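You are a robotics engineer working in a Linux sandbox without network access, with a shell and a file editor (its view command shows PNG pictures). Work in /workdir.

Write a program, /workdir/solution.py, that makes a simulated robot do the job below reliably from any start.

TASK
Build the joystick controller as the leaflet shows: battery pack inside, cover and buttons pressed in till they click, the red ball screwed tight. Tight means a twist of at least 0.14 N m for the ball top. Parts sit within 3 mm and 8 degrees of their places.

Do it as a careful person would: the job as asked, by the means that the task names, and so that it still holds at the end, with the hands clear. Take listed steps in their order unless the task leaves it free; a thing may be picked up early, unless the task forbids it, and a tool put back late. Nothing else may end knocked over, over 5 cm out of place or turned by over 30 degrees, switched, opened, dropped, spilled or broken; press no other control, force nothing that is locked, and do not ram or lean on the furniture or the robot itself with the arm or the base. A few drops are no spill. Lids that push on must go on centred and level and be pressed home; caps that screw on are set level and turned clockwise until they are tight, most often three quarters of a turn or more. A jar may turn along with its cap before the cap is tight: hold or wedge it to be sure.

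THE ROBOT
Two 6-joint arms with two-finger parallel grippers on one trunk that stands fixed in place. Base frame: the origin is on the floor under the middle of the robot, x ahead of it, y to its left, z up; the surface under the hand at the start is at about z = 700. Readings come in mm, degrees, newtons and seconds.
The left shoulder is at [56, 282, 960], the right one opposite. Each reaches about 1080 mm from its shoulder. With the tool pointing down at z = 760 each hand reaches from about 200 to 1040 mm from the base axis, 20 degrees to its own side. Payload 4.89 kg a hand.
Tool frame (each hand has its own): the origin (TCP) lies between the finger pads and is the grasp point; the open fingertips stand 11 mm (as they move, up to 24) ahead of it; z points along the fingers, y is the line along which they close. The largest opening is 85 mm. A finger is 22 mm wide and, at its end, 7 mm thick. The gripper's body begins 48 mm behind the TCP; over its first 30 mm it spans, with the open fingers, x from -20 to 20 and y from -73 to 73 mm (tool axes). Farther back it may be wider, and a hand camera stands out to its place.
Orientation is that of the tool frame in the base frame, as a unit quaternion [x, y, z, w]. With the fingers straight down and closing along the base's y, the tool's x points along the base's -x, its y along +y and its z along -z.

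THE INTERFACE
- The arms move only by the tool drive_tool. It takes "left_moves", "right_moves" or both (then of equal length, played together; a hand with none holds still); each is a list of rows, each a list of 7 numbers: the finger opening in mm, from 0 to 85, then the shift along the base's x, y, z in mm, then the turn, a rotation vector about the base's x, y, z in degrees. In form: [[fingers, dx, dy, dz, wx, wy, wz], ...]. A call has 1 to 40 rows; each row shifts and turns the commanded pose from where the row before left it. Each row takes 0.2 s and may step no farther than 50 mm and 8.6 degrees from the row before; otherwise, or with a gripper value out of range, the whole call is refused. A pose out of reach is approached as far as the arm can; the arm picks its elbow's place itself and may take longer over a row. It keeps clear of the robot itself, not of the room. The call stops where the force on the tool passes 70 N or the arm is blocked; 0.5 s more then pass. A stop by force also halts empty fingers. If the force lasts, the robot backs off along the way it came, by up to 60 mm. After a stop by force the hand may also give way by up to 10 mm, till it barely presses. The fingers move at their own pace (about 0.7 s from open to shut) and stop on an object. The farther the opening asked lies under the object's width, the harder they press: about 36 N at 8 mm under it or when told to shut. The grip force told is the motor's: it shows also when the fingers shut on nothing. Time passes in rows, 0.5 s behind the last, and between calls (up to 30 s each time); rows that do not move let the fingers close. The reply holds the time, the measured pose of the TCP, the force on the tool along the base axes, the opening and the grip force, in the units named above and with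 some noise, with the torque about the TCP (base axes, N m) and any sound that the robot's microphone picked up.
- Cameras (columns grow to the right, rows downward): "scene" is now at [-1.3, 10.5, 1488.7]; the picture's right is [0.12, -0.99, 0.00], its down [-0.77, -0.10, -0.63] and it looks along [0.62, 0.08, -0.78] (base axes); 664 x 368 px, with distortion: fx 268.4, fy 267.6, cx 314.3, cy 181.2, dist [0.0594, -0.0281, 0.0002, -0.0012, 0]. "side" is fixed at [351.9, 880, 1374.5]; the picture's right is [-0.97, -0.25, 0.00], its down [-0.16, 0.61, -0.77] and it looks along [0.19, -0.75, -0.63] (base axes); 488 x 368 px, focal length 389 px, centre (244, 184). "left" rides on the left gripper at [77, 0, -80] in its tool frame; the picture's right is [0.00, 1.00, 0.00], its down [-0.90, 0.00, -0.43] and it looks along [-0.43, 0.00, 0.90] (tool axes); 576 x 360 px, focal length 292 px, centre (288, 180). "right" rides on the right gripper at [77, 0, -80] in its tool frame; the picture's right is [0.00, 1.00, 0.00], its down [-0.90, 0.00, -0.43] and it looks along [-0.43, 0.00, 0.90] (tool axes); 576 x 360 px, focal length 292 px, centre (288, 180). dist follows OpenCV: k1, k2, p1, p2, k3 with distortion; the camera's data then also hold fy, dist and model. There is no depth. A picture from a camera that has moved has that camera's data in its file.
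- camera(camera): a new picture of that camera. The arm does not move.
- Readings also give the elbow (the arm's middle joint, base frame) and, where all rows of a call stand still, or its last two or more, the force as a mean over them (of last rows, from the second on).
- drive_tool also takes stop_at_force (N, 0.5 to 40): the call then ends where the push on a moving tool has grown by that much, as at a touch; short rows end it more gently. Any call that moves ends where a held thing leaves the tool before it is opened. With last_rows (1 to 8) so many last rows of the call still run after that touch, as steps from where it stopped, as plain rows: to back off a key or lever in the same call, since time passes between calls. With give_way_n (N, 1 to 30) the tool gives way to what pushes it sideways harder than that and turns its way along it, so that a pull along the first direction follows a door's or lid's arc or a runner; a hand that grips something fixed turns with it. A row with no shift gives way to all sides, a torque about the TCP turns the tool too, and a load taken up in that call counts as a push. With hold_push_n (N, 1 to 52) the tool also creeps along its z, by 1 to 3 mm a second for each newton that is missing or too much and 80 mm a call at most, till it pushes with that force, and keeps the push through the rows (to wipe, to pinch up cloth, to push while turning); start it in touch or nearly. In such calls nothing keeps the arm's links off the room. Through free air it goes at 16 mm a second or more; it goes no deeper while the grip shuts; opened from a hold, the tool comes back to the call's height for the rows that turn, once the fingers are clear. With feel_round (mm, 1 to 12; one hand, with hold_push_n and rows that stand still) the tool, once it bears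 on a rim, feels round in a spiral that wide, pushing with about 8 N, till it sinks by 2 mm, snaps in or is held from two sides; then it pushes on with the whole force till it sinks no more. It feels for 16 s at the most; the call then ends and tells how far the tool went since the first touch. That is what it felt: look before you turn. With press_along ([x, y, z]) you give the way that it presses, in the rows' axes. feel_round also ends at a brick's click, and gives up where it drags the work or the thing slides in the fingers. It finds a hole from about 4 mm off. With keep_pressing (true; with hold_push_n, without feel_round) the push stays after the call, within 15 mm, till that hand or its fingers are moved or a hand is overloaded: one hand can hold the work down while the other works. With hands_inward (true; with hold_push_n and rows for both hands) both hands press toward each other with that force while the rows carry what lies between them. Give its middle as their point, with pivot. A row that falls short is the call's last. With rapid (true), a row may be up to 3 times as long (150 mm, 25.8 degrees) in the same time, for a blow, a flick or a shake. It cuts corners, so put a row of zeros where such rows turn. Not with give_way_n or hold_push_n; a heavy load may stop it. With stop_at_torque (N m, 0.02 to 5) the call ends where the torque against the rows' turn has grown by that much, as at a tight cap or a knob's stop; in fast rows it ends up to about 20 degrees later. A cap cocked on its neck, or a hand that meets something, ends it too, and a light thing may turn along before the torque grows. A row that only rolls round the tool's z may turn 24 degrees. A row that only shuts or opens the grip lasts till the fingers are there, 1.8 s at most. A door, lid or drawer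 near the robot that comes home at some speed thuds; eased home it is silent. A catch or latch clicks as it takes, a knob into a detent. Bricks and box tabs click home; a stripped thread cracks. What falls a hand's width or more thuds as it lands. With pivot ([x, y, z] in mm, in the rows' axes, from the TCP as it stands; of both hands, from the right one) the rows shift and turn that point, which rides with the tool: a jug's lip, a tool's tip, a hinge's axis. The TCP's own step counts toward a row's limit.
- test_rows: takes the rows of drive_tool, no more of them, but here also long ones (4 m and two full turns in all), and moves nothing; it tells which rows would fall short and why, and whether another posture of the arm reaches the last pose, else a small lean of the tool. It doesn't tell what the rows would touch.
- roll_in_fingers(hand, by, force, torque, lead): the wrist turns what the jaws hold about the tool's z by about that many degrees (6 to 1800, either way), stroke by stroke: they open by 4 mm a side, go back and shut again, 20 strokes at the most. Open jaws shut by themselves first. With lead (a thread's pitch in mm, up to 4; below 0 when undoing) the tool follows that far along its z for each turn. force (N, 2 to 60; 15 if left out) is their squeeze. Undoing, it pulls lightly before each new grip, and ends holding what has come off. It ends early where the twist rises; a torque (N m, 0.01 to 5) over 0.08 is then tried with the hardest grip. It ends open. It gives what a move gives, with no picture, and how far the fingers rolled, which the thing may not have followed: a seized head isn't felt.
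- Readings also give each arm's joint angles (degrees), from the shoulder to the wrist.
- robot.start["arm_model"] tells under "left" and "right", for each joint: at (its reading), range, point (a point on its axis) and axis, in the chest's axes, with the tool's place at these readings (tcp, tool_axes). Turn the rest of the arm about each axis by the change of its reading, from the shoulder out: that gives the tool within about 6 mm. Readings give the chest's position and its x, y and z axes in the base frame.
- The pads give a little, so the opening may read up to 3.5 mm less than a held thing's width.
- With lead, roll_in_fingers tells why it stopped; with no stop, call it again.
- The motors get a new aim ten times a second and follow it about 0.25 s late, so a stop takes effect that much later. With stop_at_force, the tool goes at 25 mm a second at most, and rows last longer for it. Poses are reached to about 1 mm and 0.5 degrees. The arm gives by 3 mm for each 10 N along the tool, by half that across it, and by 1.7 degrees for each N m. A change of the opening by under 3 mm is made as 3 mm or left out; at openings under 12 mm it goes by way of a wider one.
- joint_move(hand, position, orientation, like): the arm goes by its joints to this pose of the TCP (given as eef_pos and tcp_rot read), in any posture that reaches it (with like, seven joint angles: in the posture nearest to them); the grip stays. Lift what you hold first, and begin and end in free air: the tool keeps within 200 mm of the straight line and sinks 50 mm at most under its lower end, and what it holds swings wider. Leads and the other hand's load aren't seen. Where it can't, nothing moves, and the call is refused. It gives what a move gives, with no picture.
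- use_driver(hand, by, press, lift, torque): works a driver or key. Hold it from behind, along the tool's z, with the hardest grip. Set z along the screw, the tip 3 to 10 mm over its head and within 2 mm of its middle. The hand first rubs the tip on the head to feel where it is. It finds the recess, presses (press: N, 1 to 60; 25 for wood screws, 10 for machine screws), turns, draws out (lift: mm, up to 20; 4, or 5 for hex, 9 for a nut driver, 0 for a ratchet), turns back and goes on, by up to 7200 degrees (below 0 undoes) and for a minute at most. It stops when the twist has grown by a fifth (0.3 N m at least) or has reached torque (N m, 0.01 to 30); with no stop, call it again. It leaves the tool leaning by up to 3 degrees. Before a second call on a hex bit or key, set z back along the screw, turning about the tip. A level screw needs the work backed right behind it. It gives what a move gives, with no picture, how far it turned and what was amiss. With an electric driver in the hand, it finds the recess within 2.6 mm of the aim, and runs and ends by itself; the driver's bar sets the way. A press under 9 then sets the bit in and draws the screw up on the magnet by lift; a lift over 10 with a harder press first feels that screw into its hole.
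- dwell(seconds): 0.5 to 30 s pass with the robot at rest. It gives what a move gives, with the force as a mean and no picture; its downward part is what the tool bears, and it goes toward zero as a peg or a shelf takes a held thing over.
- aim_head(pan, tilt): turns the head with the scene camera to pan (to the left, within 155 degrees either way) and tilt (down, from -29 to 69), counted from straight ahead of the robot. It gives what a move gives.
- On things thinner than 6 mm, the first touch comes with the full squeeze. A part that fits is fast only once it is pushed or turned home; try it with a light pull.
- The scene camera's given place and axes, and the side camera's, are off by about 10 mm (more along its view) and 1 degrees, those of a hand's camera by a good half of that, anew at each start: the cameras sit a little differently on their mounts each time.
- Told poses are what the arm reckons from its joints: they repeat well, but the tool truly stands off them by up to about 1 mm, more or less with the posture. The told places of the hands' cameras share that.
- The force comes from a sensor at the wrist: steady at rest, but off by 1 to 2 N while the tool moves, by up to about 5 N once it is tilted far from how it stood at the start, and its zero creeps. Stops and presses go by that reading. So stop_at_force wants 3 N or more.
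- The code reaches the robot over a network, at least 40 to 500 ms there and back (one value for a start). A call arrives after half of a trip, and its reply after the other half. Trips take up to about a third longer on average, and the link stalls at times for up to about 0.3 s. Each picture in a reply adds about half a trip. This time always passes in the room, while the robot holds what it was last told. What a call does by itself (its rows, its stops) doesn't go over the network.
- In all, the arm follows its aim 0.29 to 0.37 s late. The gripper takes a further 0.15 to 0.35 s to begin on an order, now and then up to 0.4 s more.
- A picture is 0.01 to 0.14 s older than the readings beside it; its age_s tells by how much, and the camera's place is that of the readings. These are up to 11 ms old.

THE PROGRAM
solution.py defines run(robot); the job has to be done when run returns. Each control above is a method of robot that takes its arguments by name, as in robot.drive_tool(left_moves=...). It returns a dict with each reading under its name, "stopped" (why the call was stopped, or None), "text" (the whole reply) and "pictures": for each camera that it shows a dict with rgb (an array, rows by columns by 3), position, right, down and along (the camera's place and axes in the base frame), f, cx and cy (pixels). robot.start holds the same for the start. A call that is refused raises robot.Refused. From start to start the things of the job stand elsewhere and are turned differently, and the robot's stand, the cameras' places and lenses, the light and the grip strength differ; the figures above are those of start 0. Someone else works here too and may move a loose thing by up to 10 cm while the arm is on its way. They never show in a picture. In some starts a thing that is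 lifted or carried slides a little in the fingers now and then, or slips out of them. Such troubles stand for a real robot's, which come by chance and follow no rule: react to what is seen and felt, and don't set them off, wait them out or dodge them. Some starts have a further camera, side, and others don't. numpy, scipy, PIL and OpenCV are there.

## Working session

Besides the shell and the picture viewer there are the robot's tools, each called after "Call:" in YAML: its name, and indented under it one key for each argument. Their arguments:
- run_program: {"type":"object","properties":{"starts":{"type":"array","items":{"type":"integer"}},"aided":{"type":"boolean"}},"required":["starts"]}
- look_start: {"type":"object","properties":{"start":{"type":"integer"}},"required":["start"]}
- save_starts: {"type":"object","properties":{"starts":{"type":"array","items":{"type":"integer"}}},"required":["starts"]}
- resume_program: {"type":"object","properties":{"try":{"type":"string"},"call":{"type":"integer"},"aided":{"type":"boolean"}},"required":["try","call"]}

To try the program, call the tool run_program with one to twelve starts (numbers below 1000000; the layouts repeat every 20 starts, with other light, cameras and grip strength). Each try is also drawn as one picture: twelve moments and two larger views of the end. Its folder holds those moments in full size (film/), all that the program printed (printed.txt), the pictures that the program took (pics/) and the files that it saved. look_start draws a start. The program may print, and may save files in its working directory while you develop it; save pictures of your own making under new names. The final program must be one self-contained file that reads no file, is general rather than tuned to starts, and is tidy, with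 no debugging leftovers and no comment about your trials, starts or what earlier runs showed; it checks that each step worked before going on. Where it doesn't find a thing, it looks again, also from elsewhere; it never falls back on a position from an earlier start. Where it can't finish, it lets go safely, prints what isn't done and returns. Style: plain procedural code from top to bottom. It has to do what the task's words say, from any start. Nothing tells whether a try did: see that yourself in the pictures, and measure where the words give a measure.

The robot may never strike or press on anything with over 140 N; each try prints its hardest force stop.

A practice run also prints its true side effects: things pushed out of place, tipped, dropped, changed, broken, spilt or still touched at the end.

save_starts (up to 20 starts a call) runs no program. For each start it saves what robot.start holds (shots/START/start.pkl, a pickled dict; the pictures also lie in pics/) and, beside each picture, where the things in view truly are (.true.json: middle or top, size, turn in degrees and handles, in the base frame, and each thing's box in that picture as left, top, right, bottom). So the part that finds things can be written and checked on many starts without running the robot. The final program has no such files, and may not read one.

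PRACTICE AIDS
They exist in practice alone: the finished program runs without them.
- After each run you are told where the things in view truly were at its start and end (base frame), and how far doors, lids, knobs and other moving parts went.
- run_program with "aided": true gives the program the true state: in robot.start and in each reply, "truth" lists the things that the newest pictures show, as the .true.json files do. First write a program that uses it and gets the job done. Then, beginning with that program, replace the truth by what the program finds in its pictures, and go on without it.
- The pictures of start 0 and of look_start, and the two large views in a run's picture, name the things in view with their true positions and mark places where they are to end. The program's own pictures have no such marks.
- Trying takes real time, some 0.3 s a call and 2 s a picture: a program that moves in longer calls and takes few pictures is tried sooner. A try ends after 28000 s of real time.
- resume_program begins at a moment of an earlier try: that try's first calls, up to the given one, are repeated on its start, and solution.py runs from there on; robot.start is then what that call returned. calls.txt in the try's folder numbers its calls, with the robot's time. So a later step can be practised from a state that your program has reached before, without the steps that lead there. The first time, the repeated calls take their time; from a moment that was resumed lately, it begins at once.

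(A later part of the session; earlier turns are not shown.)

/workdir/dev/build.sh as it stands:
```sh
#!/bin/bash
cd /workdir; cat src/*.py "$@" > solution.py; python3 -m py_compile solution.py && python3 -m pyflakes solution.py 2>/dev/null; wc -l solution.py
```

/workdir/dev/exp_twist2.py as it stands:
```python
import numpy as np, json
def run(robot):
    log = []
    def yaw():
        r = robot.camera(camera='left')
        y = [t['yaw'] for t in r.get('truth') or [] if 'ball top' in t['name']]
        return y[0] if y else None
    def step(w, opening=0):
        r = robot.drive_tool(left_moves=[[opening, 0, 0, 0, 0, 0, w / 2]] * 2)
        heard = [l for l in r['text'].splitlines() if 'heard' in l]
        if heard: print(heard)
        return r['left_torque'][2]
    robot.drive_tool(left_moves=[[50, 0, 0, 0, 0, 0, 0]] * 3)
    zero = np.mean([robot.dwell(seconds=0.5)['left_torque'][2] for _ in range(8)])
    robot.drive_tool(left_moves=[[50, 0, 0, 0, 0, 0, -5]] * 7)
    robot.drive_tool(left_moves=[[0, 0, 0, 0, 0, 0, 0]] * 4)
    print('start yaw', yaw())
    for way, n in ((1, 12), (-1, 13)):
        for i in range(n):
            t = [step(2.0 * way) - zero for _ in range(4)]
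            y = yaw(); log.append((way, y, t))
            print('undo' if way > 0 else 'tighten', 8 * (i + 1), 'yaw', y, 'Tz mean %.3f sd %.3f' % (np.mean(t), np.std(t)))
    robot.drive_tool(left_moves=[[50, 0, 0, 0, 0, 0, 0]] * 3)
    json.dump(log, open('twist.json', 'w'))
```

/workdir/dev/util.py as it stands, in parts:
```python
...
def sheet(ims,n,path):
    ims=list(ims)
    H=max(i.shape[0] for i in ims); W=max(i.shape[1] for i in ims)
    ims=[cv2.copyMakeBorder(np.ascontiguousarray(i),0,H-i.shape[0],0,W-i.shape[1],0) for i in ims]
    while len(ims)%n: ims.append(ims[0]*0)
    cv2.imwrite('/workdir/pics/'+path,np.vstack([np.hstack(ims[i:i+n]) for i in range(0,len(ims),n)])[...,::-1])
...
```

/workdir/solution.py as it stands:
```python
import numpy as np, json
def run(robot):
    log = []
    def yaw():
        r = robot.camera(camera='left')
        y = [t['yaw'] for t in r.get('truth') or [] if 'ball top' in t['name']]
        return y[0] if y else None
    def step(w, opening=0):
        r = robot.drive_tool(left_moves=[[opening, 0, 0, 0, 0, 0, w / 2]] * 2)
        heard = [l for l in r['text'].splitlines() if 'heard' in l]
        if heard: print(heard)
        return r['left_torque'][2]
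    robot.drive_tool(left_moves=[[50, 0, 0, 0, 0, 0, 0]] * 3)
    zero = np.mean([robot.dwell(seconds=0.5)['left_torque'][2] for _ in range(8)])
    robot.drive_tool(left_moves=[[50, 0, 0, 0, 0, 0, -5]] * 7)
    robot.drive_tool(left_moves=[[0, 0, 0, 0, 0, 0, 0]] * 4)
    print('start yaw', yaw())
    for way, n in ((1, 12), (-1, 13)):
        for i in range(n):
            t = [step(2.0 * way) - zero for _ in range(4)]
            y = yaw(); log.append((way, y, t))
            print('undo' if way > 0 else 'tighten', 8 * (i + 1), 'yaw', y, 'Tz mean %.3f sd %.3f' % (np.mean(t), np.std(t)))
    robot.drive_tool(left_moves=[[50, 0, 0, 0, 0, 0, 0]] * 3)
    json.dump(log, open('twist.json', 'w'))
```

Call:
resume_program:
  try: "039_start70"
  call: 453
  aided: true

```text
start 70: the program ran to its end; ended at 1083 s after 138 calls; force stops 0; side effects: none; picture: runs/041_start70/film.png
truly, at the start (base frame, mm): battery pack middle [742.0, 307.0, 717.0], turned -91.0 degrees; lever sleeve middle [619.0, 463.0, 716.0], turned 8.0 degrees; dust washer middle [636.0, 270.0, 714.0], turned -91.0 degrees; red arcade button middle [691.0, -185.0, 721.0], turned -180.0 degrees; yellow arcade button middle [827.0, -265.0, 721.0], turned -180.0 degrees; green arcade button middle [759.0, -185.0, 721.0], turned 180.0 degrees; blue arcade button middle [759.0, -265.0, 721.0], turned 180.0 degrees; orange arcade button middle [691.0, -265.0, 721.0], turned -180.0 degrees; teal arcade button middle [623.0, -185.0, 721.0], turned -180.0 degrees; small white arcade button middle [623.0, -265.0, 721.0], turned 180.0 degrees; small pink arcade button middle [827.0, -185.0, 721.0], turned 180.0 degrees; battery cover middle [822.0, 305.0, 714.0], turned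 -91.0 degrees; ball top middle [689.0, 308.0, 721.0], turned 179.0 degrees; button tray middle [725.0, -225.0, 706.0], turned -90.0 degrees; lever parts tray middle [727.0, 307.0, 708.0], turned -91.0 degrees; joystick controller case middle [740.0, 50.0, 748.0], turned -90.0 degrees
truly, at the end (base frame, mm): lever sleeve middle [716.0, 128.0, 769.0], turned 13.0 degrees; dust washer middle [716.0, 128.0, 754.0], turned -92.0 degrees; red arcade button middle [742.0, 38.0, 747.0], turned 180.0 degrees; yellow arcade button middle [752.0, -6.0, 747.0], turned 180.0 degrees; green arcade button middle [742.0, -50.0, 747.0], turned 180.0 degrees; blue arcade button middle [688.0, 38.0, 747.0], turned -179.0 degrees; orange arcade button middle [698.0, -6.0, 747.0], turned 179.0 degrees; teal arcade button middle [688.0, -50.0, 747.0], turned -180.0 degrees; small white arcade button middle [808.0, 5.0, 747.0], turned -179.0 degrees; small pink arcade button middle [808.0, -45.0, 747.0], turned 179.0 degrees; battery cover middle [808.0, 120.0, 758.0], turned -89.0 degrees; ball top middle [715.0, 128.0, 802.0], turned 97.0 degrees; joystick controller case middle [740.0, 50.0, 748.0], turned -90.0 degrees; lever parts tray middle [727.0, 307.0, 708.0], turned -91.0 degrees; joystick controller leaflet middle [998.0, 89.0, 833.0], turned -90.0 degrees; game chip middle [910.0, 400.0, 703.0], turned 90.0 degrees
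start yaw 96.0
undo 8 yaw 103.0 Tz mean -0.336 sd 0.075
undo 16 yaw 110.0 Tz mean -0.181 sd 0.057
undo 24 yaw 118.0 Tz mean -0.129 sd 0.055
undo 32 yaw 126.0 Tz mean -0.111 sd 0.008
undo 40 yaw 134.0 Tz mean -0.084 sd 0.011
undo 48 yaw 142.0 Tz mean -0.054 sd 0.005
undo 56 yaw 150.0 Tz mean -0.041 sd 0.004
undo 64 yaw 158.0 Tz mean -0.041 sd 0.004
undo 72 yaw 166.0 Tz mean -0.041 sd 0.004
undo 80 yaw 174.0 Tz mean -0.031 sd 0.004
undo 88 yaw -178.0 Tz mean -0.031 sd 0.004
undo 96 yaw -170.0 Tz mean -0.036 sd 0.008
tighten 8 yaw -178.0 Tz mean 0.026 sd 0.005
tighten 16 yaw 174.0 Tz mean 0.024 sd 0.004
tighten 24 yaw 166.0 Tz mean 0.024 sd 0.008
tighten 32 yaw 158.0 Tz mean 0.021 sd 0.007
tighten 40 yaw 150.0 Tz mean 0.029 sd 0.004
tighten 48 yaw 142.0 Tz mean 0.029 sd 0.004
tighten 56 yaw 134.0 Tz mean 0.031 sd 0.012
tighten 64 yaw 127.0 Tz mean 0.069 sd 0.015
tighten 72 yaw 119.0 Tz mean 0.071 sd 0.046
tighten 80 yaw 111.0 Tz mean 0.136 sd 0.040
tighten 88 yaw 107.0 Tz mean 0.256 sd 0.011
tighten 96 yaw 103.0 Tz mean 0.319 sd 0.025
tighten 104 yaw 97.0 Tz mean 0.426 sd 0.040
```

```bash
cd /workdir && sed -i 's/((1, 12), (-1, 13))/((1, 7), (-1, 8))/' dev/exp_twist2.py && cp dev/exp_twist2.py solution.py
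```

```text
(no output)
```

Call:
resume_program:
  try: "039_start71"
  call: 454
  aided: true

```text
start 71: the program ran to its end; ended at 979 s after 88 calls; force stops 0; side effects: none; picture: runs/042_start71/film.png
truly, at the start (base frame, mm): battery pack middle [640.0, 325.0, 717.0], turned -90.0 degrees; lever sleeve middle [535.0, 365.0, 721.0], turned -90.0 degrees; dust washer middle [535.0, 285.0, 714.0], turned -90.0 degrees; red arcade button middle [590.0, -195.0, 721.0], turned -179.0 degrees; yellow arcade button middle [727.0, -274.0, 721.0], turned -179.0 degrees; green arcade button middle [658.0, -195.0, 721.0], turned -179.0 degrees; blue arcade button middle [659.0, -275.0, 721.0], turned -179.0 degrees; orange arcade button middle [591.0, -275.0, 721.0], turned -179.0 degrees; teal arcade button middle [522.0, -196.0, 721.0], turned -179.0 degrees; small white arcade button middle [523.0, -276.0, 721.0], turned -179.0 degrees; small pink arcade button middle [726.0, -194.0, 721.0], turned -179.0 degrees; battery cover middle [720.0, 325.0, 714.0], turned -90.0 degrees; ball top middle [587.0, 325.0, 721.0], turned -180.0 degrees; button tray middle [624.0, -235.0, 706.0], turned -89.0 degrees; lever parts tray middle [625.0, 325.0, 708.0], turned -90.0 degrees; joystick controller case middle [640.0, 50.0, 748.0], turned -90.0 degrees
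truly, at the end (base frame, mm): battery pack middle [708.0, 121.0, 735.0], turned -90.0 degrees; lever sleeve middle [614.0, 128.0, 769.0], turned -91.0 degrees; dust washer middle [614.0, 128.0, 754.0], turned -90.0 degrees; red arcade button middle [642.0, 39.0, 747.0], turned -179.0 degrees; yellow arcade button middle [652.0, -5.0, 747.0], turned -178.0 degrees; green arcade button middle [642.0, -49.0, 747.0], turned -179.0 degrees; blue arcade button middle [588.0, 39.0, 747.0], turned -180.0 degrees; orange arcade button middle [598.0, -5.0, 747.0], turned -179.0 degrees; teal arcade button middle [588.0, -49.0, 747.0], turned -179.0 degrees; small white arcade button middle [708.0, 6.0, 747.0], turned -178.0 degrees; small pink arcade button middle [708.0, -44.0, 747.0], turned -179.0 degrees; battery cover middle [707.0, 121.0, 758.0], turned -90.0 degrees; ball top middle [614.0, 129.0, 802.0], turned 127.0 degrees; joystick controller case middle [639.0, 51.0, 748.0], turned -90.0 degrees; lever parts tray middle [625.0, 325.0, 708.0], turned -90.0 degrees; joystick controller leaflet middle [914.0, 72.0, 833.0], turned -90.0 degrees
start yaw 126.0
undo 8 yaw 132.0 Tz mean -0.379 sd 0.041
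undo 16 yaw 139.0 Tz mean -0.229 sd 0.071
undo 24 yaw 147.0 Tz mean -0.124 sd 0.059
undo 32 yaw 155.0 Tz mean -0.089 sd 0.043
undo 40 yaw 163.0 Tz mean -0.061 sd 0.011
undo 48 yaw 171.0 Tz mean -0.061 sd 0.008
undo 56 yaw 179.0 Tz mean -0.049 sd 0.007
tighten 8 yaw 171.0 Tz mean 0.014 sd 0.004
tighten 16 yaw 164.0 Tz mean 0.031 sd 0.007
tighten 24 yaw 156.0 Tz mean 0.071 sd 0.010
tighten 32 yaw 148.0 Tz mean 0.131 sd 0.032
tighten 40 yaw 140.0 Tz mean 0.174 sd 0.068
tighten 48 yaw 133.0 Tz mean 0.209 sd 0.084
tighten 56 yaw 129.0 Tz mean 0.381 sd 0.044
tighten 64 yaw 127.0 Tz mean 0.336 sd 0.062
```

Call:
resume_program:
  try: "039_start69"
  call: 447
  aided: true

```text
start 69: the program ran to its end; ended at 1104 s after 88 calls; force stops 0; side effects: none; picture: runs/043_start69/film.png
truly, at the start (base frame, mm): battery pack middle [643.0, 294.0, 717.0], turned -90.0 degrees; lever sleeve middle [538.0, 334.0, 721.0], turned -90.0 degrees; dust washer middle [538.0, 254.0, 714.0], turned -90.0 degrees; red arcade button middle [591.0, -235.0, 721.0], turned -180.0 degrees; yellow arcade button middle [727.0, -315.0, 721.0], turned -180.0 degrees; green arcade button middle [659.0, -235.0, 721.0], turned 180.0 degrees; blue arcade button middle [659.0, -315.0, 721.0], turned 180.0 degrees; orange arcade button middle [591.0, -315.0, 721.0], turned -180.0 degrees; teal arcade button middle [523.0, -235.0, 721.0], turned -180.0 degrees; small white arcade button middle [523.0, -315.0, 721.0], turned 180.0 degrees; small pink arcade button middle [727.0, -235.0, 721.0], turned 180.0 degrees; battery cover middle [723.0, 294.0, 714.0], turned -90.0 degrees; ball top middle [590.0, 294.0, 721.0], turned 180.0 degrees; button tray middle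 [625.0, -275.0, 706.0], turned -90.0 degrees; game chip middle [911.0, 450.0, 837.0], turned 91.0 degrees; lever parts tray middle [628.0, 294.0, 708.0], turned -90.0 degrees
truly, at the end (base frame, mm): battery pack middle [707.0, 71.0, 735.0], turned -89.0 degrees; lever sleeve middle [615.0, 79.0, 769.0], turned -89.0 degrees; dust washer middle [615.0, 79.0, 754.0], turned -90.0 degrees; red arcade button middle [642.0, -11.0, 747.0], turned -180.0 degrees; yellow arcade button middle [652.0, -55.0, 747.0], turned -180.0 degrees; green arcade button middle [642.0, -99.0, 747.0], turned 180.0 degrees; blue arcade button middle [588.0, -11.0, 747.0], turned -180.0 degrees; orange arcade button middle [598.0, -55.0, 747.0], turned -180.0 degrees; teal arcade button middle [588.0, -99.0, 747.0], turned 180.0 degrees; small white arcade button middle [708.0, -44.0, 747.0], turned -178.0 degrees; small pink arcade button middle [708.0, -94.0, 747.0], turned 179.0 degrees; battery cover middle [708.0, 71.0, 758.0], turned -90.0 degrees; ball top middle [615.0, 79.0, 802.0], turned 108.0 degrees; joystick controller case middle [640.0, 1.0, 748.0], turned -90.0 degrees; lever parts tray middle [628.0, 294.0, 708.0], turned -90.0 degrees; joystick controller leaflet middle [896.0, 3.0, 833.0], turned -88.0 degrees
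start yaw 107.0
undo 8 yaw 114.0 Tz mean -0.307 sd 0.049
undo 16 yaw 122.0 Tz mean -0.222 sd 0.082
undo 24 yaw 130.0 Tz mean -0.162 sd 0.015
undo 32 yaw 138.0 Tz mean -0.107 sd 0.021
undo 40 yaw 146.0 Tz mean -0.055 sd 0.004
undo 48 yaw 154.0 Tz mean -0.028 sd 0.007
undo 56 yaw 162.0 Tz mean -0.025 sd 0.008
tighten 8 yaw 154.0 Tz mean 0.048 sd 0.005
tighten 16 yaw 146.0 Tz mean 0.058 sd 0.009
tighten 24 yaw 138.0 Tz mean 0.085 sd 0.019
tighten 32 yaw 131.0 Tz mean 0.102 sd 0.014
tighten 40 yaw 123.0 Tz mean 0.183 sd 0.037
tighten 48 yaw 119.0 Tz mean 0.275 sd 0.011
tighten 56 yaw 113.0 Tz mean 0.350 sd 0.033
tighten 64 yaw 108.0 Tz mean 0.378 sd 0.140
```

```bash
cd /workdir && dev/build.sh && cmp solution.py final_039.py && cmp solution.py runs/039_start60/solution.py && echo identical
```

```text
1505 solution.py
identical
```

Call:
run_program:
  starts: [72,73,74,75,76,77,78,79]

```text
start 72: the program ran to its end; ended at 890 s after 461 calls; force stops 0; side effects: none; picture: runs/044_start72/film.png
truly, at the start (base frame, mm): battery pack middle [690.0, 275.0, 717.0], turned -90.0 degrees; lever sleeve middle [585.0, 315.0, 721.0], turned -90.0 degrees; dust washer middle [585.0, 235.0, 714.0], turned -90.0 degrees; red arcade button middle [642.0, -246.0, 721.0], turned -174.0 degrees; yellow arcade button middle [785.0, -312.0, 721.0], turned -174.0 degrees; green arcade button middle [709.0, -239.0, 721.0], turned -174.0 degrees; blue arcade button middle [717.0, -319.0, 721.0], turned -174.0 degrees; orange arcade button middle [649.0, -326.0, 721.0], turned -174.0 degrees; teal arcade button middle [574.0, -253.0, 721.0], turned -174.0 degrees; small white arcade button middle [582.0, -332.0, 721.0], turned -174.0 degrees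; small pink arcade button middle [777.0, -233.0, 721.0], turned -174.0 degrees; battery cover middle [770.0, 275.0, 714.0], turned -90.0 degrees; ball top middle [637.0, 275.0, 721.0], turned -180.0 degrees; button tray middle [679.0, -283.0, 706.0], turned -84.0 degrees; joystick controller case middle [690.0, 0.0, 748.0], turned -90.0 degrees; lever parts tray middle [675.0, 275.0, 708.0], turned -90.0 degrees
truly, at the end (base frame, mm): battery pack middle [758.0, 71.0, 735.0], turned -89.0 degrees; lever sleeve middle [664.0, 79.0, 769.0], turned -90.0 degrees; dust washer middle [664.0, 78.0, 754.0], turned -90.0 degrees; red arcade button middle [692.0, -11.0, 747.0], turned -173.0 degrees; yellow arcade button middle [702.0, -55.0, 747.0], turned -172.0 degrees; green arcade button middle [692.0, -99.0, 747.0], turned -172.0 degrees; blue arcade button middle [638.0, -11.0, 747.0], turned -170.0 degrees; orange arcade button middle [648.0, -55.0, 747.0], turned -172.0 degrees; teal arcade button middle [638.0, -99.0, 747.0], turned -171.0 degrees; small white arcade button middle [758.0, -44.0, 747.0], turned -173.0 degrees; small pink arcade button middle [758.0, -94.0, 747.0], turned -171.0 degrees; battery cover middle [757.0, 71.0, 758.0], turned -90.0 degrees; ball top middle [664.0, 79.0, 802.0], turned 109.0 degrees; button tray middle [679.0, -283.0, 706.0], turned -84.0 degrees; lever parts tray middle [675.0, 275.0, 708.0], turned -90.0 degrees
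The controller is built.

start 73: the program ran to its end; ended at 996 s after 463 calls; force stops 0; side effects: none; picture: runs/044_start73/film.png
truly, at the start (base frame, mm): battery pack middle [692.0, 264.0, 717.0], turned -90.0 degrees; lever sleeve middle [586.0, 303.0, 721.0], turned -90.0 degrees; dust washer middle [587.0, 223.0, 714.0], turned -90.0 degrees; red arcade button middle [635.0, -274.0, 721.0], turned -174.0 degrees; yellow arcade button middle [779.0, -339.0, 721.0], turned -174.0 degrees; green arcade button middle [703.0, -267.0, 721.0], turned -174.0 degrees; blue arcade button middle [711.0, -346.0, 721.0], turned -174.0 degrees; orange arcade button middle [644.0, -353.0, 721.0], turned -174.0 degrees; teal arcade button middle [567.0, -281.0, 721.0], turned -174.0 degrees; small white arcade button middle [576.0, -361.0, 721.0], turned -174.0 degrees; small pink arcade button middle [770.0, -259.0, 721.0], turned -174.0 degrees; battery cover middle [772.0, 264.0, 714.0], turned -90.0 degrees; ball top middle [639.0, 263.0, 721.0], turned -180.0 degrees; button tray middle [673.0, -310.0, 706.0], turned -84.0 degrees; lever parts tray middle [677.0, 263.0, 708.0], turned -90.0 degrees; joystick controller case middle [690.0, 0.0, 748.0], turned -90.0 degrees
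truly, at the end (base frame, mm): battery pack middle [758.0, 70.0, 735.0], turned -89.0 degrees; lever sleeve middle [664.0, 78.0, 769.0], turned -88.0 degrees; dust washer middle [664.0, 78.0, 754.0], turned -89.0 degrees; red arcade button middle [692.0, -12.0, 747.0], turned -171.0 degrees; yellow arcade button middle [702.0, -56.0, 747.0], turned -171.0 degrees; green arcade button middle [692.0, -100.0, 747.0], turned -171.0 degrees; blue arcade button middle [638.0, -12.0, 747.0], turned -172.0 degrees; orange arcade button middle [648.0, -56.0, 747.0], turned -171.0 degrees; teal arcade button middle [638.0, -100.0, 747.0], turned -171.0 degrees; small white arcade button middle [758.0, -44.0, 747.0], turned -170.0 degrees; small pink arcade button middle [758.0, -94.0, 747.0], turned -118.0 degrees; battery cover middle [758.0, 71.0, 758.0], turned -90.0 degrees; ball top middle [664.0, 78.0, 802.0], turned 122.0 degrees; button tray middle [673.0, -310.0, 706.0], turned -84.0 degrees; lever parts tray middle [677.0, 263.0, 708.0], turned -90.0 degrees
The controller is built.

start 74: the program ran to its end; ended at 1021 s after 487 calls; force stops 0; side effects: none; picture: runs/044_start74/film.png
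truly, at the start (base frame, mm): battery pack middle [640.0, 325.0, 717.0], turned -90.0 degrees; lever sleeve middle [500.0, 472.0, 716.0], turned -147.0 degrees; dust washer middle [535.0, 285.0, 714.0], turned -90.0 degrees; red arcade button middle [589.0, -179.0, 721.0], turned -177.0 degrees; yellow arcade button middle [728.0, -253.0, 721.0], turned -177.0 degrees; green arcade button middle [657.0, -176.0, 721.0], turned -177.0 degrees; blue arcade button middle [660.0, -256.0, 721.0], turned -177.0 degrees; orange arcade button middle [593.0, -259.0, 721.0], turned -177.0 degrees; teal arcade button middle [521.0, -182.0, 721.0], turned -177.0 degrees; small white arcade button middle [525.0, -262.0, 721.0], turned -177.0 degrees; small pink arcade button middle [725.0, -173.0, 721.0], turned -177.0 degrees; battery cover middle [720.0, 325.0, 714.0], turned -90.0 degrees; ball top middle [587.0, 325.0, 721.0], turned -180.0 degrees; button tray middle [625.0, -218.0, 706.0], turned -87.0 degrees; lever parts tray middle [625.0, 325.0, 708.0], turned -90.0 degrees; game chip middle [911.0, 500.0, 837.0], turned 91.0 degrees
truly, at the end (base frame, mm): battery pack middle [707.0, 119.0, 735.0], turned -89.0 degrees; lever sleeve middle [614.0, 128.0, 769.0], turned -145.0 degrees; dust washer middle [614.0, 128.0, 754.0], turned -90.0 degrees; red arcade button middle [641.0, 37.0, 747.0], turned -176.0 degrees; yellow arcade button middle [651.0, -7.0, 747.0], turned -176.0 degrees; green arcade button middle [641.0, -51.0, 747.0], turned -176.0 degrees; blue arcade button middle [587.0, 37.0, 747.0], turned -171.0 degrees; orange arcade button middle [597.0, -7.0, 747.0], turned -177.0 degrees; teal arcade button middle [587.0, -51.0, 747.0], turned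 -176.0 degrees; small white arcade button middle [707.0, 4.0, 747.0], turned -172.0 degrees; small pink arcade button middle [707.0, -46.0, 747.0], turned -177.0 degrees; battery cover middle [707.0, 119.0, 758.0], turned -90.0 degrees; ball top middle [614.0, 127.0, 802.0], turned 124.0 degrees; lever parts tray middle [625.0, 325.0, 708.0], turned -90.0 degrees; game chip middle [810.0, 520.0, 703.0], turned 90.0 degrees; game chip middle [810.0, 560.0, 703.0], turned 90.0 degrees
The controller is built.

start 75: the program ran to its end; ended at 860 s after 453 calls; force stops 0; side effects: none; picture: runs/044_start75/film.png
truly, at the start (base frame, mm): battery pack middle [740.0, 275.0, 717.0], turned -90.0 degrees; lever sleeve middle [643.0, 413.0, 716.0], turned -21.0 degrees; dust washer middle [635.0, 235.0, 714.0], turned -90.0 degrees; red arcade button middle [689.0, -235.0, 721.0], turned -179.0 degrees; yellow arcade button middle [827.0, -311.0, 721.0], turned -179.0 degrees; green arcade button middle [757.0, -233.0, 721.0], turned -179.0 degrees; blue arcade button middle [759.0, -313.0, 721.0], turned -179.0 degrees; orange arcade button middle [691.0, -315.0, 721.0], turned -179.0 degrees; teal arcade button middle [621.0, -236.0, 721.0], turned -179.0 degrees; small white arcade button middle [623.0, -316.0, 721.0], turned -179.0 degrees; small pink arcade button middle [825.0, -231.0, 721.0], turned -179.0 degrees; battery cover middle [820.0, 275.0, 714.0], turned -90.0 degrees; ball top middle [687.0, 275.0, 721.0], turned -180.0 degrees; button tray middle [724.0, -274.0, 706.0], turned -89.0 degrees; lever parts tray middle [725.0, 275.0, 708.0], turned -90.0 degrees; game chip middle [910.0, 350.0, 703.0], turned 90.0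 degrees
truly, at the end (base frame, mm): battery pack middle [808.0, 70.0, 735.0], turned -89.0 degrees; lever sleeve middle [715.0, 78.0, 769.0], turned -15.0 degrees; dust washer middle [715.0, 78.0, 754.0], turned -90.0 degrees; red arcade button middle [742.0, -12.0, 747.0], turned -179.0 degrees; yellow arcade button middle [752.0, -56.0, 747.0], turned -172.0 degrees; green arcade button middle [742.0, -100.0, 747.0], turned -177.0 degrees; blue arcade button middle [688.0, -12.0, 747.0], turned -178.0 degrees; orange arcade button middle [698.0, -56.0, 747.0], turned -178.0 degrees; teal arcade button middle [688.0, -100.0, 747.0], turned -170.0 degrees; small white arcade button middle [808.0, -45.0, 747.0], turned 152.0 degrees; small pink arcade button middle [808.0, -95.0, 747.0], turned -177.0 degrees; battery cover middle [808.0, 70.0, 758.0], turned -90.0 degrees; ball top middle [715.0, 78.0, 802.0], turned 123.0 degrees
The controller is built.

start 76: the program ran to its end; ended at 1265 s after 731 calls; force stops 0; side effects: none; picture: runs/044_start76/film.png
truly, at the start (base frame, mm): battery pack middle [590.0, 325.0, 717.0], turned -90.0 degrees; lever sleeve middle [485.0, 365.0, 721.0], turned -90.0 degrees; dust washer middle [485.0, 285.0, 714.0], turned -90.0 degrees; red arcade button middle [549.0, -186.0, 721.0], turned -178.0 degrees; yellow arcade button middle [687.0, -263.0, 721.0], turned -178.0 degrees; green arcade button middle [617.0, -184.0, 721.0], turned -178.0 degrees; blue arcade button middle [619.0, -264.0, 721.0], turned -178.0 degrees; orange arcade button middle [551.0, -266.0, 721.0], turned -178.0 degrees; teal arcade button middle [481.0, -188.0, 721.0], turned -178.0 degrees; small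 white arcade button middle [483.0, -268.0, 721.0], turned -178.0 degrees; small pink arcade button middle [685.0, -183.0, 721.0], turned -178.0 degrees; battery cover middle [670.0, 325.0, 714.0], turned -90.0 degrees; ball top middle [537.0, 325.0, 721.0], turned -180.0 degrees; button tray middle [584.0, -225.0, 706.0], turned -88.0 degrees; joystick controller leaflet middle [850.0, 50.0, 833.0], turned -90.0 degrees; joystick controller case middle [590.0, 50.0, 748.0], turned -90.0 degrees
truly, at the end (base frame, mm): battery pack middle [657.0, 120.0, 735.0], turned -89.0 degrees; lever sleeve middle [565.0, 128.0, 769.0], turned -89.0 degrees; dust washer middle [564.0, 128.0, 754.0], turned -89.0 degrees; red arcade button middle [592.0, 38.0, 747.0], turned -178.0 degrees; yellow arcade button middle [602.0, -6.0, 747.0], turned -178.0 degrees; green arcade button middle [592.0, -50.0, 747.0], turned -179.0 degrees; blue arcade button middle [538.0, 38.0, 747.0], turned -179.0 degrees; orange arcade button middle [548.0, -6.0, 747.0], turned -178.0 degrees; teal arcade button middle [538.0, -50.0, 747.0], turned -178.0 degrees; small white arcade button middle [658.0, 5.0, 747.0], turned -178.0 degrees; small pink arcade button middle [658.0, -45.0, 747.0], turned 178.0 degrees; battery cover middle [658.0, 120.0, 758.0], turned -90.0 degrees; ball top middle [565.0, 128.0, 802.0], turned 124.0 degrees; lever parts tray middle [578.0, 325.0, 708.0], turned -89.0 degrees; game chip middle [760.0, 520.0, 703.0], turned 90.0 degrees; game chip middle [760.0, 560.0, 703.0], turned 90.0 degrees
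The controller is built.

start 77: the program ran to its end; ended at 954 s after 459 calls; force stops 0; side effects: none; picture: runs/044_start77/film.png
truly, at the start (base frame, mm): battery pack middle [690.0, 325.0, 717.0], turned -90.0 degrees; lever sleeve middle [553.0, 472.0, 716.0], turned 5.0 degrees; dust washer middle [585.0, 285.0, 714.0], turned -90.0 degrees; red arcade button middle [651.0, -189.0, 721.0], turned 177.0 degrees; yellow arcade button middle [782.0, -276.0, 721.0], turned 177.0 degrees; green arcade button middle [718.0, -193.0, 721.0], turned 177.0 degrees; blue arcade button middle [714.0, -272.0, 721.0], turned 177.0 degrees; orange arcade button middle [646.0, -269.0, 721.0], turned 177.0 degrees; teal arcade button middle [583.0, -185.0, 721.0], turned 177.0 degrees; small white arcade button middle [578.0, -265.0, 721.0], turned 177.0 degrees; small pink arcade button middle [786.0, -196.0, 721.0], turned 177.0 degrees; battery cover middle [770.0, 325.0, 714.0], turned -90.0 degrees; ball top middle [637.0, 325.0, 721.0], turned -180.0 degrees; button tray middle [682.0, -231.0, 706.0], turned -93.0 degrees; lever parts tray middle [675.0, 325.0, 708.0], turned -90.0 degrees; joystick controller case middle [690.0, 50.0, 748.0], turned -90.0 degrees
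truly, at the end (base frame, mm): battery pack middle [757.0, 119.0, 735.0], turned -90.0 degrees; lever sleeve middle [665.0, 128.0, 769.0], turned 8.0 degrees; dust washer middle [665.0, 128.0, 754.0], turned -90.0 degrees; red arcade button middle [692.0, 38.0, 747.0], turned 174.0 degrees; yellow arcade button middle [702.0, -6.0, 747.0], turned 173.0 degrees; green arcade button middle [692.0, -50.0, 747.0], turned 172.0 degrees; blue arcade button middle [638.0, 38.0, 747.0], turned 173.0 degrees; orange arcade button middle [648.0, -6.0, 747.0], turned 176.0 degrees; teal arcade button middle [638.0, -50.0, 747.0], turned 174.0 degrees; small white arcade button middle [758.0, 5.0, 747.0], turned 172.0 degrees; small pink arcade button middle [758.0, -45.0, 747.0], turned 174.0 degrees; battery cover middle [758.0, 120.0, 758.0], turned -90.0 degrees; ball top middle [665.0, 128.0, 802.0], turned 122.0 degrees; lever parts tray middle [675.0, 325.0, 708.0], turned -90.0 degrees
The controller is built.

start 78: the program ran to its end; ended at 917 s after 434 calls; force stops 0; side effects: none; picture: runs/044_start78/film.png
truly, at the start (base frame, mm): battery pack middle [590.0, 175.0, 717.0], turned -90.0 degrees; lever sleeve middle [485.0, 215.0, 721.0], turned -90.0 degrees; dust washer middle [485.0, 135.0, 714.0], turned -90.0 degrees; red arcade button middle [548.0, -365.0, 721.0], turned 179.0 degrees; yellow arcade button middle [683.0, -447.0, 721.0], turned 179.0 degrees; green arcade button middle [616.0, -366.0, 721.0], turned 179.0 degrees; blue arcade button middle [615.0, -446.0, 721.0], turned 179.0 degrees; orange arcade button middle [547.0, -445.0, 721.0], turned 179.0 degrees; teal arcade button middle [480.0, -365.0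, 721.0], turned 179.0 degrees; small white arcade button middle [479.0, -445.0, 721.0], turned 179.0 degrees; small pink arcade button middle [684.0, -367.0, 721.0], turned 179.0 degrees; battery cover middle [670.0, 175.0, 714.0], turned -90.0 degrees; ball top middle [537.0, 175.0, 721.0], turned -180.0 degrees; lever parts tray middle [575.0, 175.0, 708.0], turned -90.0 degrees; button tray middle [581.0, -406.0, 706.0], turned -91.0 degrees; game chip middle [760.0, 250.0, 703.0], turned 90.0 degrees
truly, at the end (base frame, mm): battery pack middle [656.0, -32.0, 735.0], turned -90.0 degrees; lever sleeve middle [563.0, -24.0, 769.0], turned -90.0 degrees; dust washer middle [563.0, -24.0, 754.0], turned -90.0 degrees; red arcade button middle [590.0, -114.0, 747.0], turned 179.0 degrees; yellow arcade button middle [599.0, -158.0, 747.0], turned 179.0 degrees; green arcade button middle [588.0, -202.0, 747.0], turned -179.0 degrees; blue arcade button middle [536.0, -113.0, 747.0], turned 178.0 degrees; orange arcade button middle [545.0, -157.0, 747.0], turned 180.0 degrees; teal arcade button middle [534.0, -201.0, 747.0], turned -180.0 degrees; small white arcade button middle [655.0, -148.0, 747.0], turned 178.0 degrees; small pink arcade button middle [654.0, -198.0, 747.0], turned 178.0 degrees; battery cover middle [656.0, -33.0, 758.0], turned -90.0 degrees; ball top middle [564.0, -23.0, 802.0], turned 121.0 degrees; button tray middle [581.0, -406.0, 706.0], turned -91.0 degrees; game chip middle [760.0, 530.0, 703.0], turned 90.0 degrees; game chip middle [760.0, 490.0, 703.0], turned 90.0 degrees
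The controller is built.

start 79: the program ran to its end; ended at 890 s after 445 calls; force stops 0; side effects: none; picture: runs/044_start79/film.png
truly, at the start (base frame, mm): battery pack middle [640.0, 275.0, 717.0], turned -90.0 degrees; lever sleeve middle [535.0, 315.0, 721.0], turned -90.0 degrees; dust washer middle [535.0, 235.0, 714.0], turned -90.0 degrees; red arcade button middle [590.0, -260.0, 721.0], turned -175.0 degrees; yellow arcade button middle [733.0, -327.0, 721.0], turned -175.0 degrees; green arcade button middle [658.0, -254.0, 721.0], turned -175.0 degrees; blue arcade button middle [665.0, -333.0, 721.0], turned -175.0 degrees; orange arcade button middle [597.0, -339.0, 721.0], turned -175.0 degrees; teal arcade button middle [522.0, -266.0, 721.0], turned -175.0 degrees; small white arcade button middle [529.0, -345.0, 721.0], turned -175.0 degrees; small pink arcade button middle [725.0, -247.0, 721.0], turned -175.0 degrees; battery cover middle [720.0, 275.0, 714.0], turned -90.0 degrees; ball top middle [587.0, 275.0, 721.0], turned -180.0 degrees; button tray middle [627.0, -296.0, 706.0], turned -85.0 degrees; joystick controller case middle [640.0, 0.0, 748.0], turned -90.0 degrees; lever parts tray middle [625.0, 275.0, 708.0], turned -90.0 degrees
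truly, at the end (base frame, mm): battery pack middle [707.0, 69.0, 735.0], turned -90.0 degrees; lever sleeve middle [615.0, 78.0, 769.0], turned -90.0 degrees; dust washer middle [615.0, 77.0, 754.0], turned -90.0 degrees; red arcade button middle [642.0, -12.0, 747.0], turned -172.0 degrees; yellow arcade button middle [652.0, -56.0, 747.0], turned -172.0 degrees; green arcade button middle [642.0, -100.0, 747.0], turned -172.0 degrees; blue arcade button middle [588.0, -12.0, 747.0], turned -171.0 degrees; orange arcade button middle [598.0, -56.0, 747.0], turned -172.0 degrees; teal arcade button middle [588.0, -100.0, 747.0], turned -172.0 degrees; small white arcade button middle [708.0, -45.0, 747.0], turned -171.0 degrees; small pink arcade button middle [708.0, -95.0, 747.0], turned -173.0 degrees; battery cover middle [708.0, 70.0, 758.0], turned -89.0 degrees; ball top middle [615.0, 78.0, 802.0], turned 123.0 degrees; button tray middle [627.0, -296.0, 706.0], turned -85.0 degrees; lever parts tray middle [625.0, 275.0, 708.0], turned -90.0 degrees; game chip middle [810.0, 510.0, 703.0], turned 90.0 degrees
The controller is built.
```

```bash
cd /workdir; cat runs/044_start76/printed.txt | head; ls runs/044_start76/pics | wc -l; ls runs/044_start76/pics | grep png | tr '\n' ' ' | cut -c1-2500; echo; grep -n "roll_in" runs/044_start76/calls.txt; cat dev/util.py | head -60
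```

```text
The controller is built.
286
000_left.png 000_right.png 000_scene.png 000_side.png 006_scene.png 009_right.png 013_right.png 017_right.png 021_right.png 024_right.png 028_right.png 033_left.png 037_left.png 040_left.png 044_left.png 048_left.png 051_left.png 055_left.png 059_left.png 065_left.png 068_left.png 082_left.png 087_left.png 090_left.png 094_left.png 097_left.png 101_left.png 104_left.png 108_left.png 111_left.png 115_left.png 118_left.png 122_left.png 125_left.png 129_left.png 132_left.png 136_left.png 139_left.png 143_left.png 146_left.png 150_left.png 153_left.png 157_left.png 160_left.png 163_left.png 172_left.png 176_left.png 179_left.png 182_left.png 185_left.png 189_left.png 192_left.png 195_left.png 198_left.png 202_left.png 205_left.png 214_left.png 217_left.png 220_left.png 223_left.png 227_left.png 230_left.png 233_left.png 236_left.png 240_left.png 243_left.png 246_left.png 255_left.png 258_left.png 261_left.png 264_left.png 268_left.png 271_left.png 274_left.png 277_left.png 280_left.png 284_left.png 287_left.png 291_left.png 308_left.png 313_left.png 316_left.png 330_left.png 335_left.png 338_left.png 352_left.png 358_left.png 361_left.png 369_left.png 385_left.png 391_left.png 394_left.png 400_left.png 416_right.png 419_right.png 425_right.png 428_right.png 434_right.png 454_right.png 459_right.png 464_right.png 470_right.png 473_right.png 479_right.png 499_right.png 504_right.png 507_right.png 513_right.png 532_right.png 537_right.png 541_right.png 547_right.png 563_right.png 569_right.png 572_right.png 578_right.png 597_right.png 602_right.png 605_right.png 611_right.png 630_right.png 635_right.png 638_right.png 644_right.png 663_right.png 668_right.png 671_right.png 677_right.png 696_left.png 701_left.png 704_left.png 711_left.png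 720_left.png 724_left.png 729_left.png 732_left.png 739_left.png 751_left.png 755_left.png 760_left.png 763_left.png 770_left.png 791_left.png 

717:717 1085.3 s roll_in_fingers
718:718 1143.1 s roll_in_fingers
719:719 1200.6 s roll_in_fingers
720:720 1242.6 s roll_in_fingers
import pickle, json, glob, numpy as np, cv2
def start(s): return pickle.load(open(f'/workdir/shots/{s}/start.pkl','rb'))
def truth(s):
    T={}
    for f in glob.glob(f'/workdir/shots/{s}/pics/*.true.json'):
        for t in json.load(open(f))['things']: T[t['name']]=t
    return T
def loadpic(path):
    p=json.load(open(path[:-4]+'.json'))
    for k in ('position','right','down','along','dist'):
        if k in p: p[k]=np.array(p[k],float)
    p['rgb']=cv2.imread(path)[...,::-1].copy()
    return p
def project(p,X):
    X=np.asarray(X,float)-p['position']
    z=X@p['along']; x=X@p['right']/z; y=X@p['down']/z
    if 'dist' in p:
        k1,k2,p1,p2,k3=p['dist']; r2=x*x+y*y; g=1+k1*r2+k2*r2*r2+k3*r2**3
        x,y=x*g+2*p1*x*y+p2*(r2+2*x*x), y*g+p1*(r2+2*y*y)+2*p2*x*y
    return np.stack([p['cx']+p['f']*x,p['cy']+p.get('fy',p['f'])*y],-1)
def back(p,uv,z):
    uv=np.asarray(uv,float)
    d=p['along']+((uv[...,0:1]-p['cx'])/p['f'])*p['right']+((uv[...,1:2]-p['cy'])/p['f'])*p['down']
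    return p['position']+d*((z-p['position'][2])/d[...,2:3])
def P(run,n): return pickle.load(open(glob.glob(f'/workdir/runs/{run}*/{n}.pkl')[0],'rb'))
def up(im,f=2): return cv2.resize(np.ascontiguousarray(im),None,fx=f,fy=f,interpolation=cv2.INTER_CUBIC)
def sheet(ims,n,path):
    ims=list(ims)
    H=max(i.shape[0] for i in ims); W=max(i.shape[1] for i in ims)
    ims=[cv2.copyMakeBorder(np.ascontiguousarray(i),0,H-i.shape[0],0,W-i.shape[1],0) for i in ims]
    while len(ims)%n: ims.append(ims[0]*0)
    cv2.imwrite('/workdir/pics/'+path,np.vstack([np.hstack(ims[i:i+n]) for i in range(0,len(ims),n)])[...,::-1])
def rectify(p,cx,cy,z,hx,hy,s):
    xs=cx+hx-(np.arange(int(2*hx*s))+0.5)/s; ys=cy+hy-(np.arange(int(2*hy*s))+0.5)/s
    Y,X=np.meshgrid(ys,xs)
    q=(project(p,np.stack([X,Y,X*0+z],-1))-0.5).astype(np.float32)
    return cv2.remap(p['rgb'],q[...,0],q[...,1],cv2.INTER_CUBIC)
import types, os, time
from scipy.spatial.transform import Rotation as Rot
np.set_printoptions(suppress=True,precision=2,linewidth=170)
def lib():
    m=types.ModuleType('sol'); src=''.join(open(f).read() for f in sorted(glob.glob('/workdir/src/*.py')))
    exec(compile(src,'/workdir/dev/_all.py','exec'),m.__dict__); open('/workdir/dev/_all.py','w').write(src); return m
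AIDED=sorted(glob.glob('/workdir/runs/009_*')+glob.glob('/workdir/runs/010_*'),key=lambda d:int(d.split('start')[1]))
def LD(f): return pickle.load(open(f,'rb'))
def V(m,d,mount=None):
    if mount is None: mount=m.pose(m.CAMERA_AT,m.CAMERA_AXES)
    return m.make_view(d['pic'],m.pose(d['pos'],Rot.from_quat(d['rot']).as_matrix()),d['w'],mount)
def TR(d): return {t['name']:t for t in d['truth'] or []}
MOUNTS=pickle.load(open('/workdir/dev/mounts.pkl','rb')) if os.path.exists('/workdir/dev/mounts.pkl') else {}
NAMES={'battery':'battery pack','cover':'battery cover','white':'small white arcade button','pink':'small pink arcade button','sleeve':'lever sleeve','washer':'dust washer','ball':'ball top'}
NAMES.update({k:k+' arcade button' for k in 'red yellow green blue orange teal'.split()})
def HAND(n): return 'right' if 'button' in NAMES[n] else 'left'
def SN(run): return int(run.split('start')[1])
def PV(m,run,n,k,i=-1):
    fs=sorted(glob.glob(f"{run}/*_{NAMES[n].replace(' ','_')}_{k}.pkl"))
    if not fs: return None,None
    d=LD(fs[i]); v=V(m,d,MOUNTS[SN(run),HAND(n)][0]); v['table']=MOUNTS[SN(run),HAND(n)][2]; return v,TR(d)
def draw(m,v,solids,frame,f=6,pad=14,col=(0,255,255),im=None,crop=True):
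    if im is None: im=up(np.clip(v['rgb'],0,255).astype(np.uint8),f)
```

View /workdir/runs/044_start76/film.png

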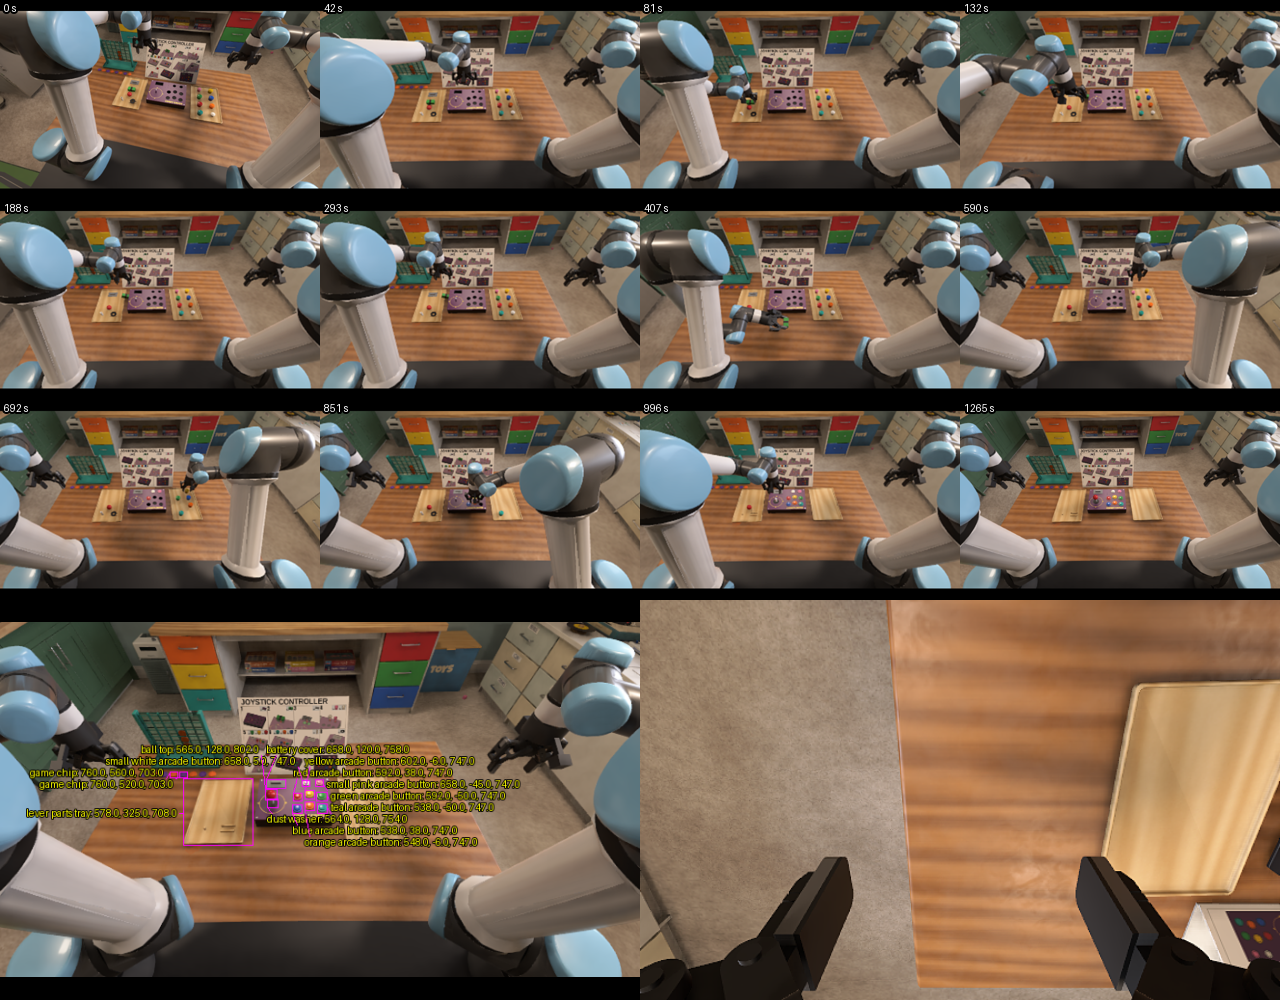

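```bash
cd /workdir && cat > dev/t60.py <<'EOF'
import sys; sys.path.insert(0,'dev')
from util import *
run=sys.argv[1]; names=sys.argv[2:]
ims=[]
for n in names:
    f=glob.glob(f'runs/{run}/pics/{n}_*.png')[0]
    im=cv2.imread(f)[...,::-1].copy(); im=cv2.resize(im,(432,270),interpolation=cv2.INTER_AREA)
    p=json.load(open(f[:-4]+'.json'))
    cv2.putText(im,n+' '+str(np.round(p['position']).astype(int)),(4,16),0,0.5,(255,255,0),1); ims.append(im)
sheet(ims,4,'c.png')
EOF
python3 dev/t60.py 044_start76 059 065 068 082 087 090 094 101 157 160 163 172 176 205 214 246 255 284 287 291 308 313 316 330; sed -n 55,85p runs/044_start76/calls.txt | tr '\n' ';'
```

```text
55 78.5 s dwell;56 78.7 s camera;57 80.7 s drive_tool;58 82.1 s drive_tool;59 83.7 s drive_tool;60 85.8 s drive_tool;61 88.4 s drive_tool;62 89.7 s drive_tool;63 90.7 s drive_tool;64 92.6 s drive_tool;65 94.0 s drive_tool;66 95.0 s dwell;67 95.1 s camera;68 96.4 s drive_tool;69 97.8 s drive_tool;70 98.9 s dwell;71 99.0 s camera;72 100.9 s drive_tool;73 102.0 s dwell;74 102.0 s camera;75 104.2 s drive_tool;76 105.3 s dwell;77 105.4 s camera;78 107.1 s drive_tool;79 108.2 s dwell;80 108.3 s camera;81 110.6 s drive_tool;82 111.7 s dwell;83 111.8 s camera;84 114.0 s drive_tool;85 115.1 s dwell;
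```

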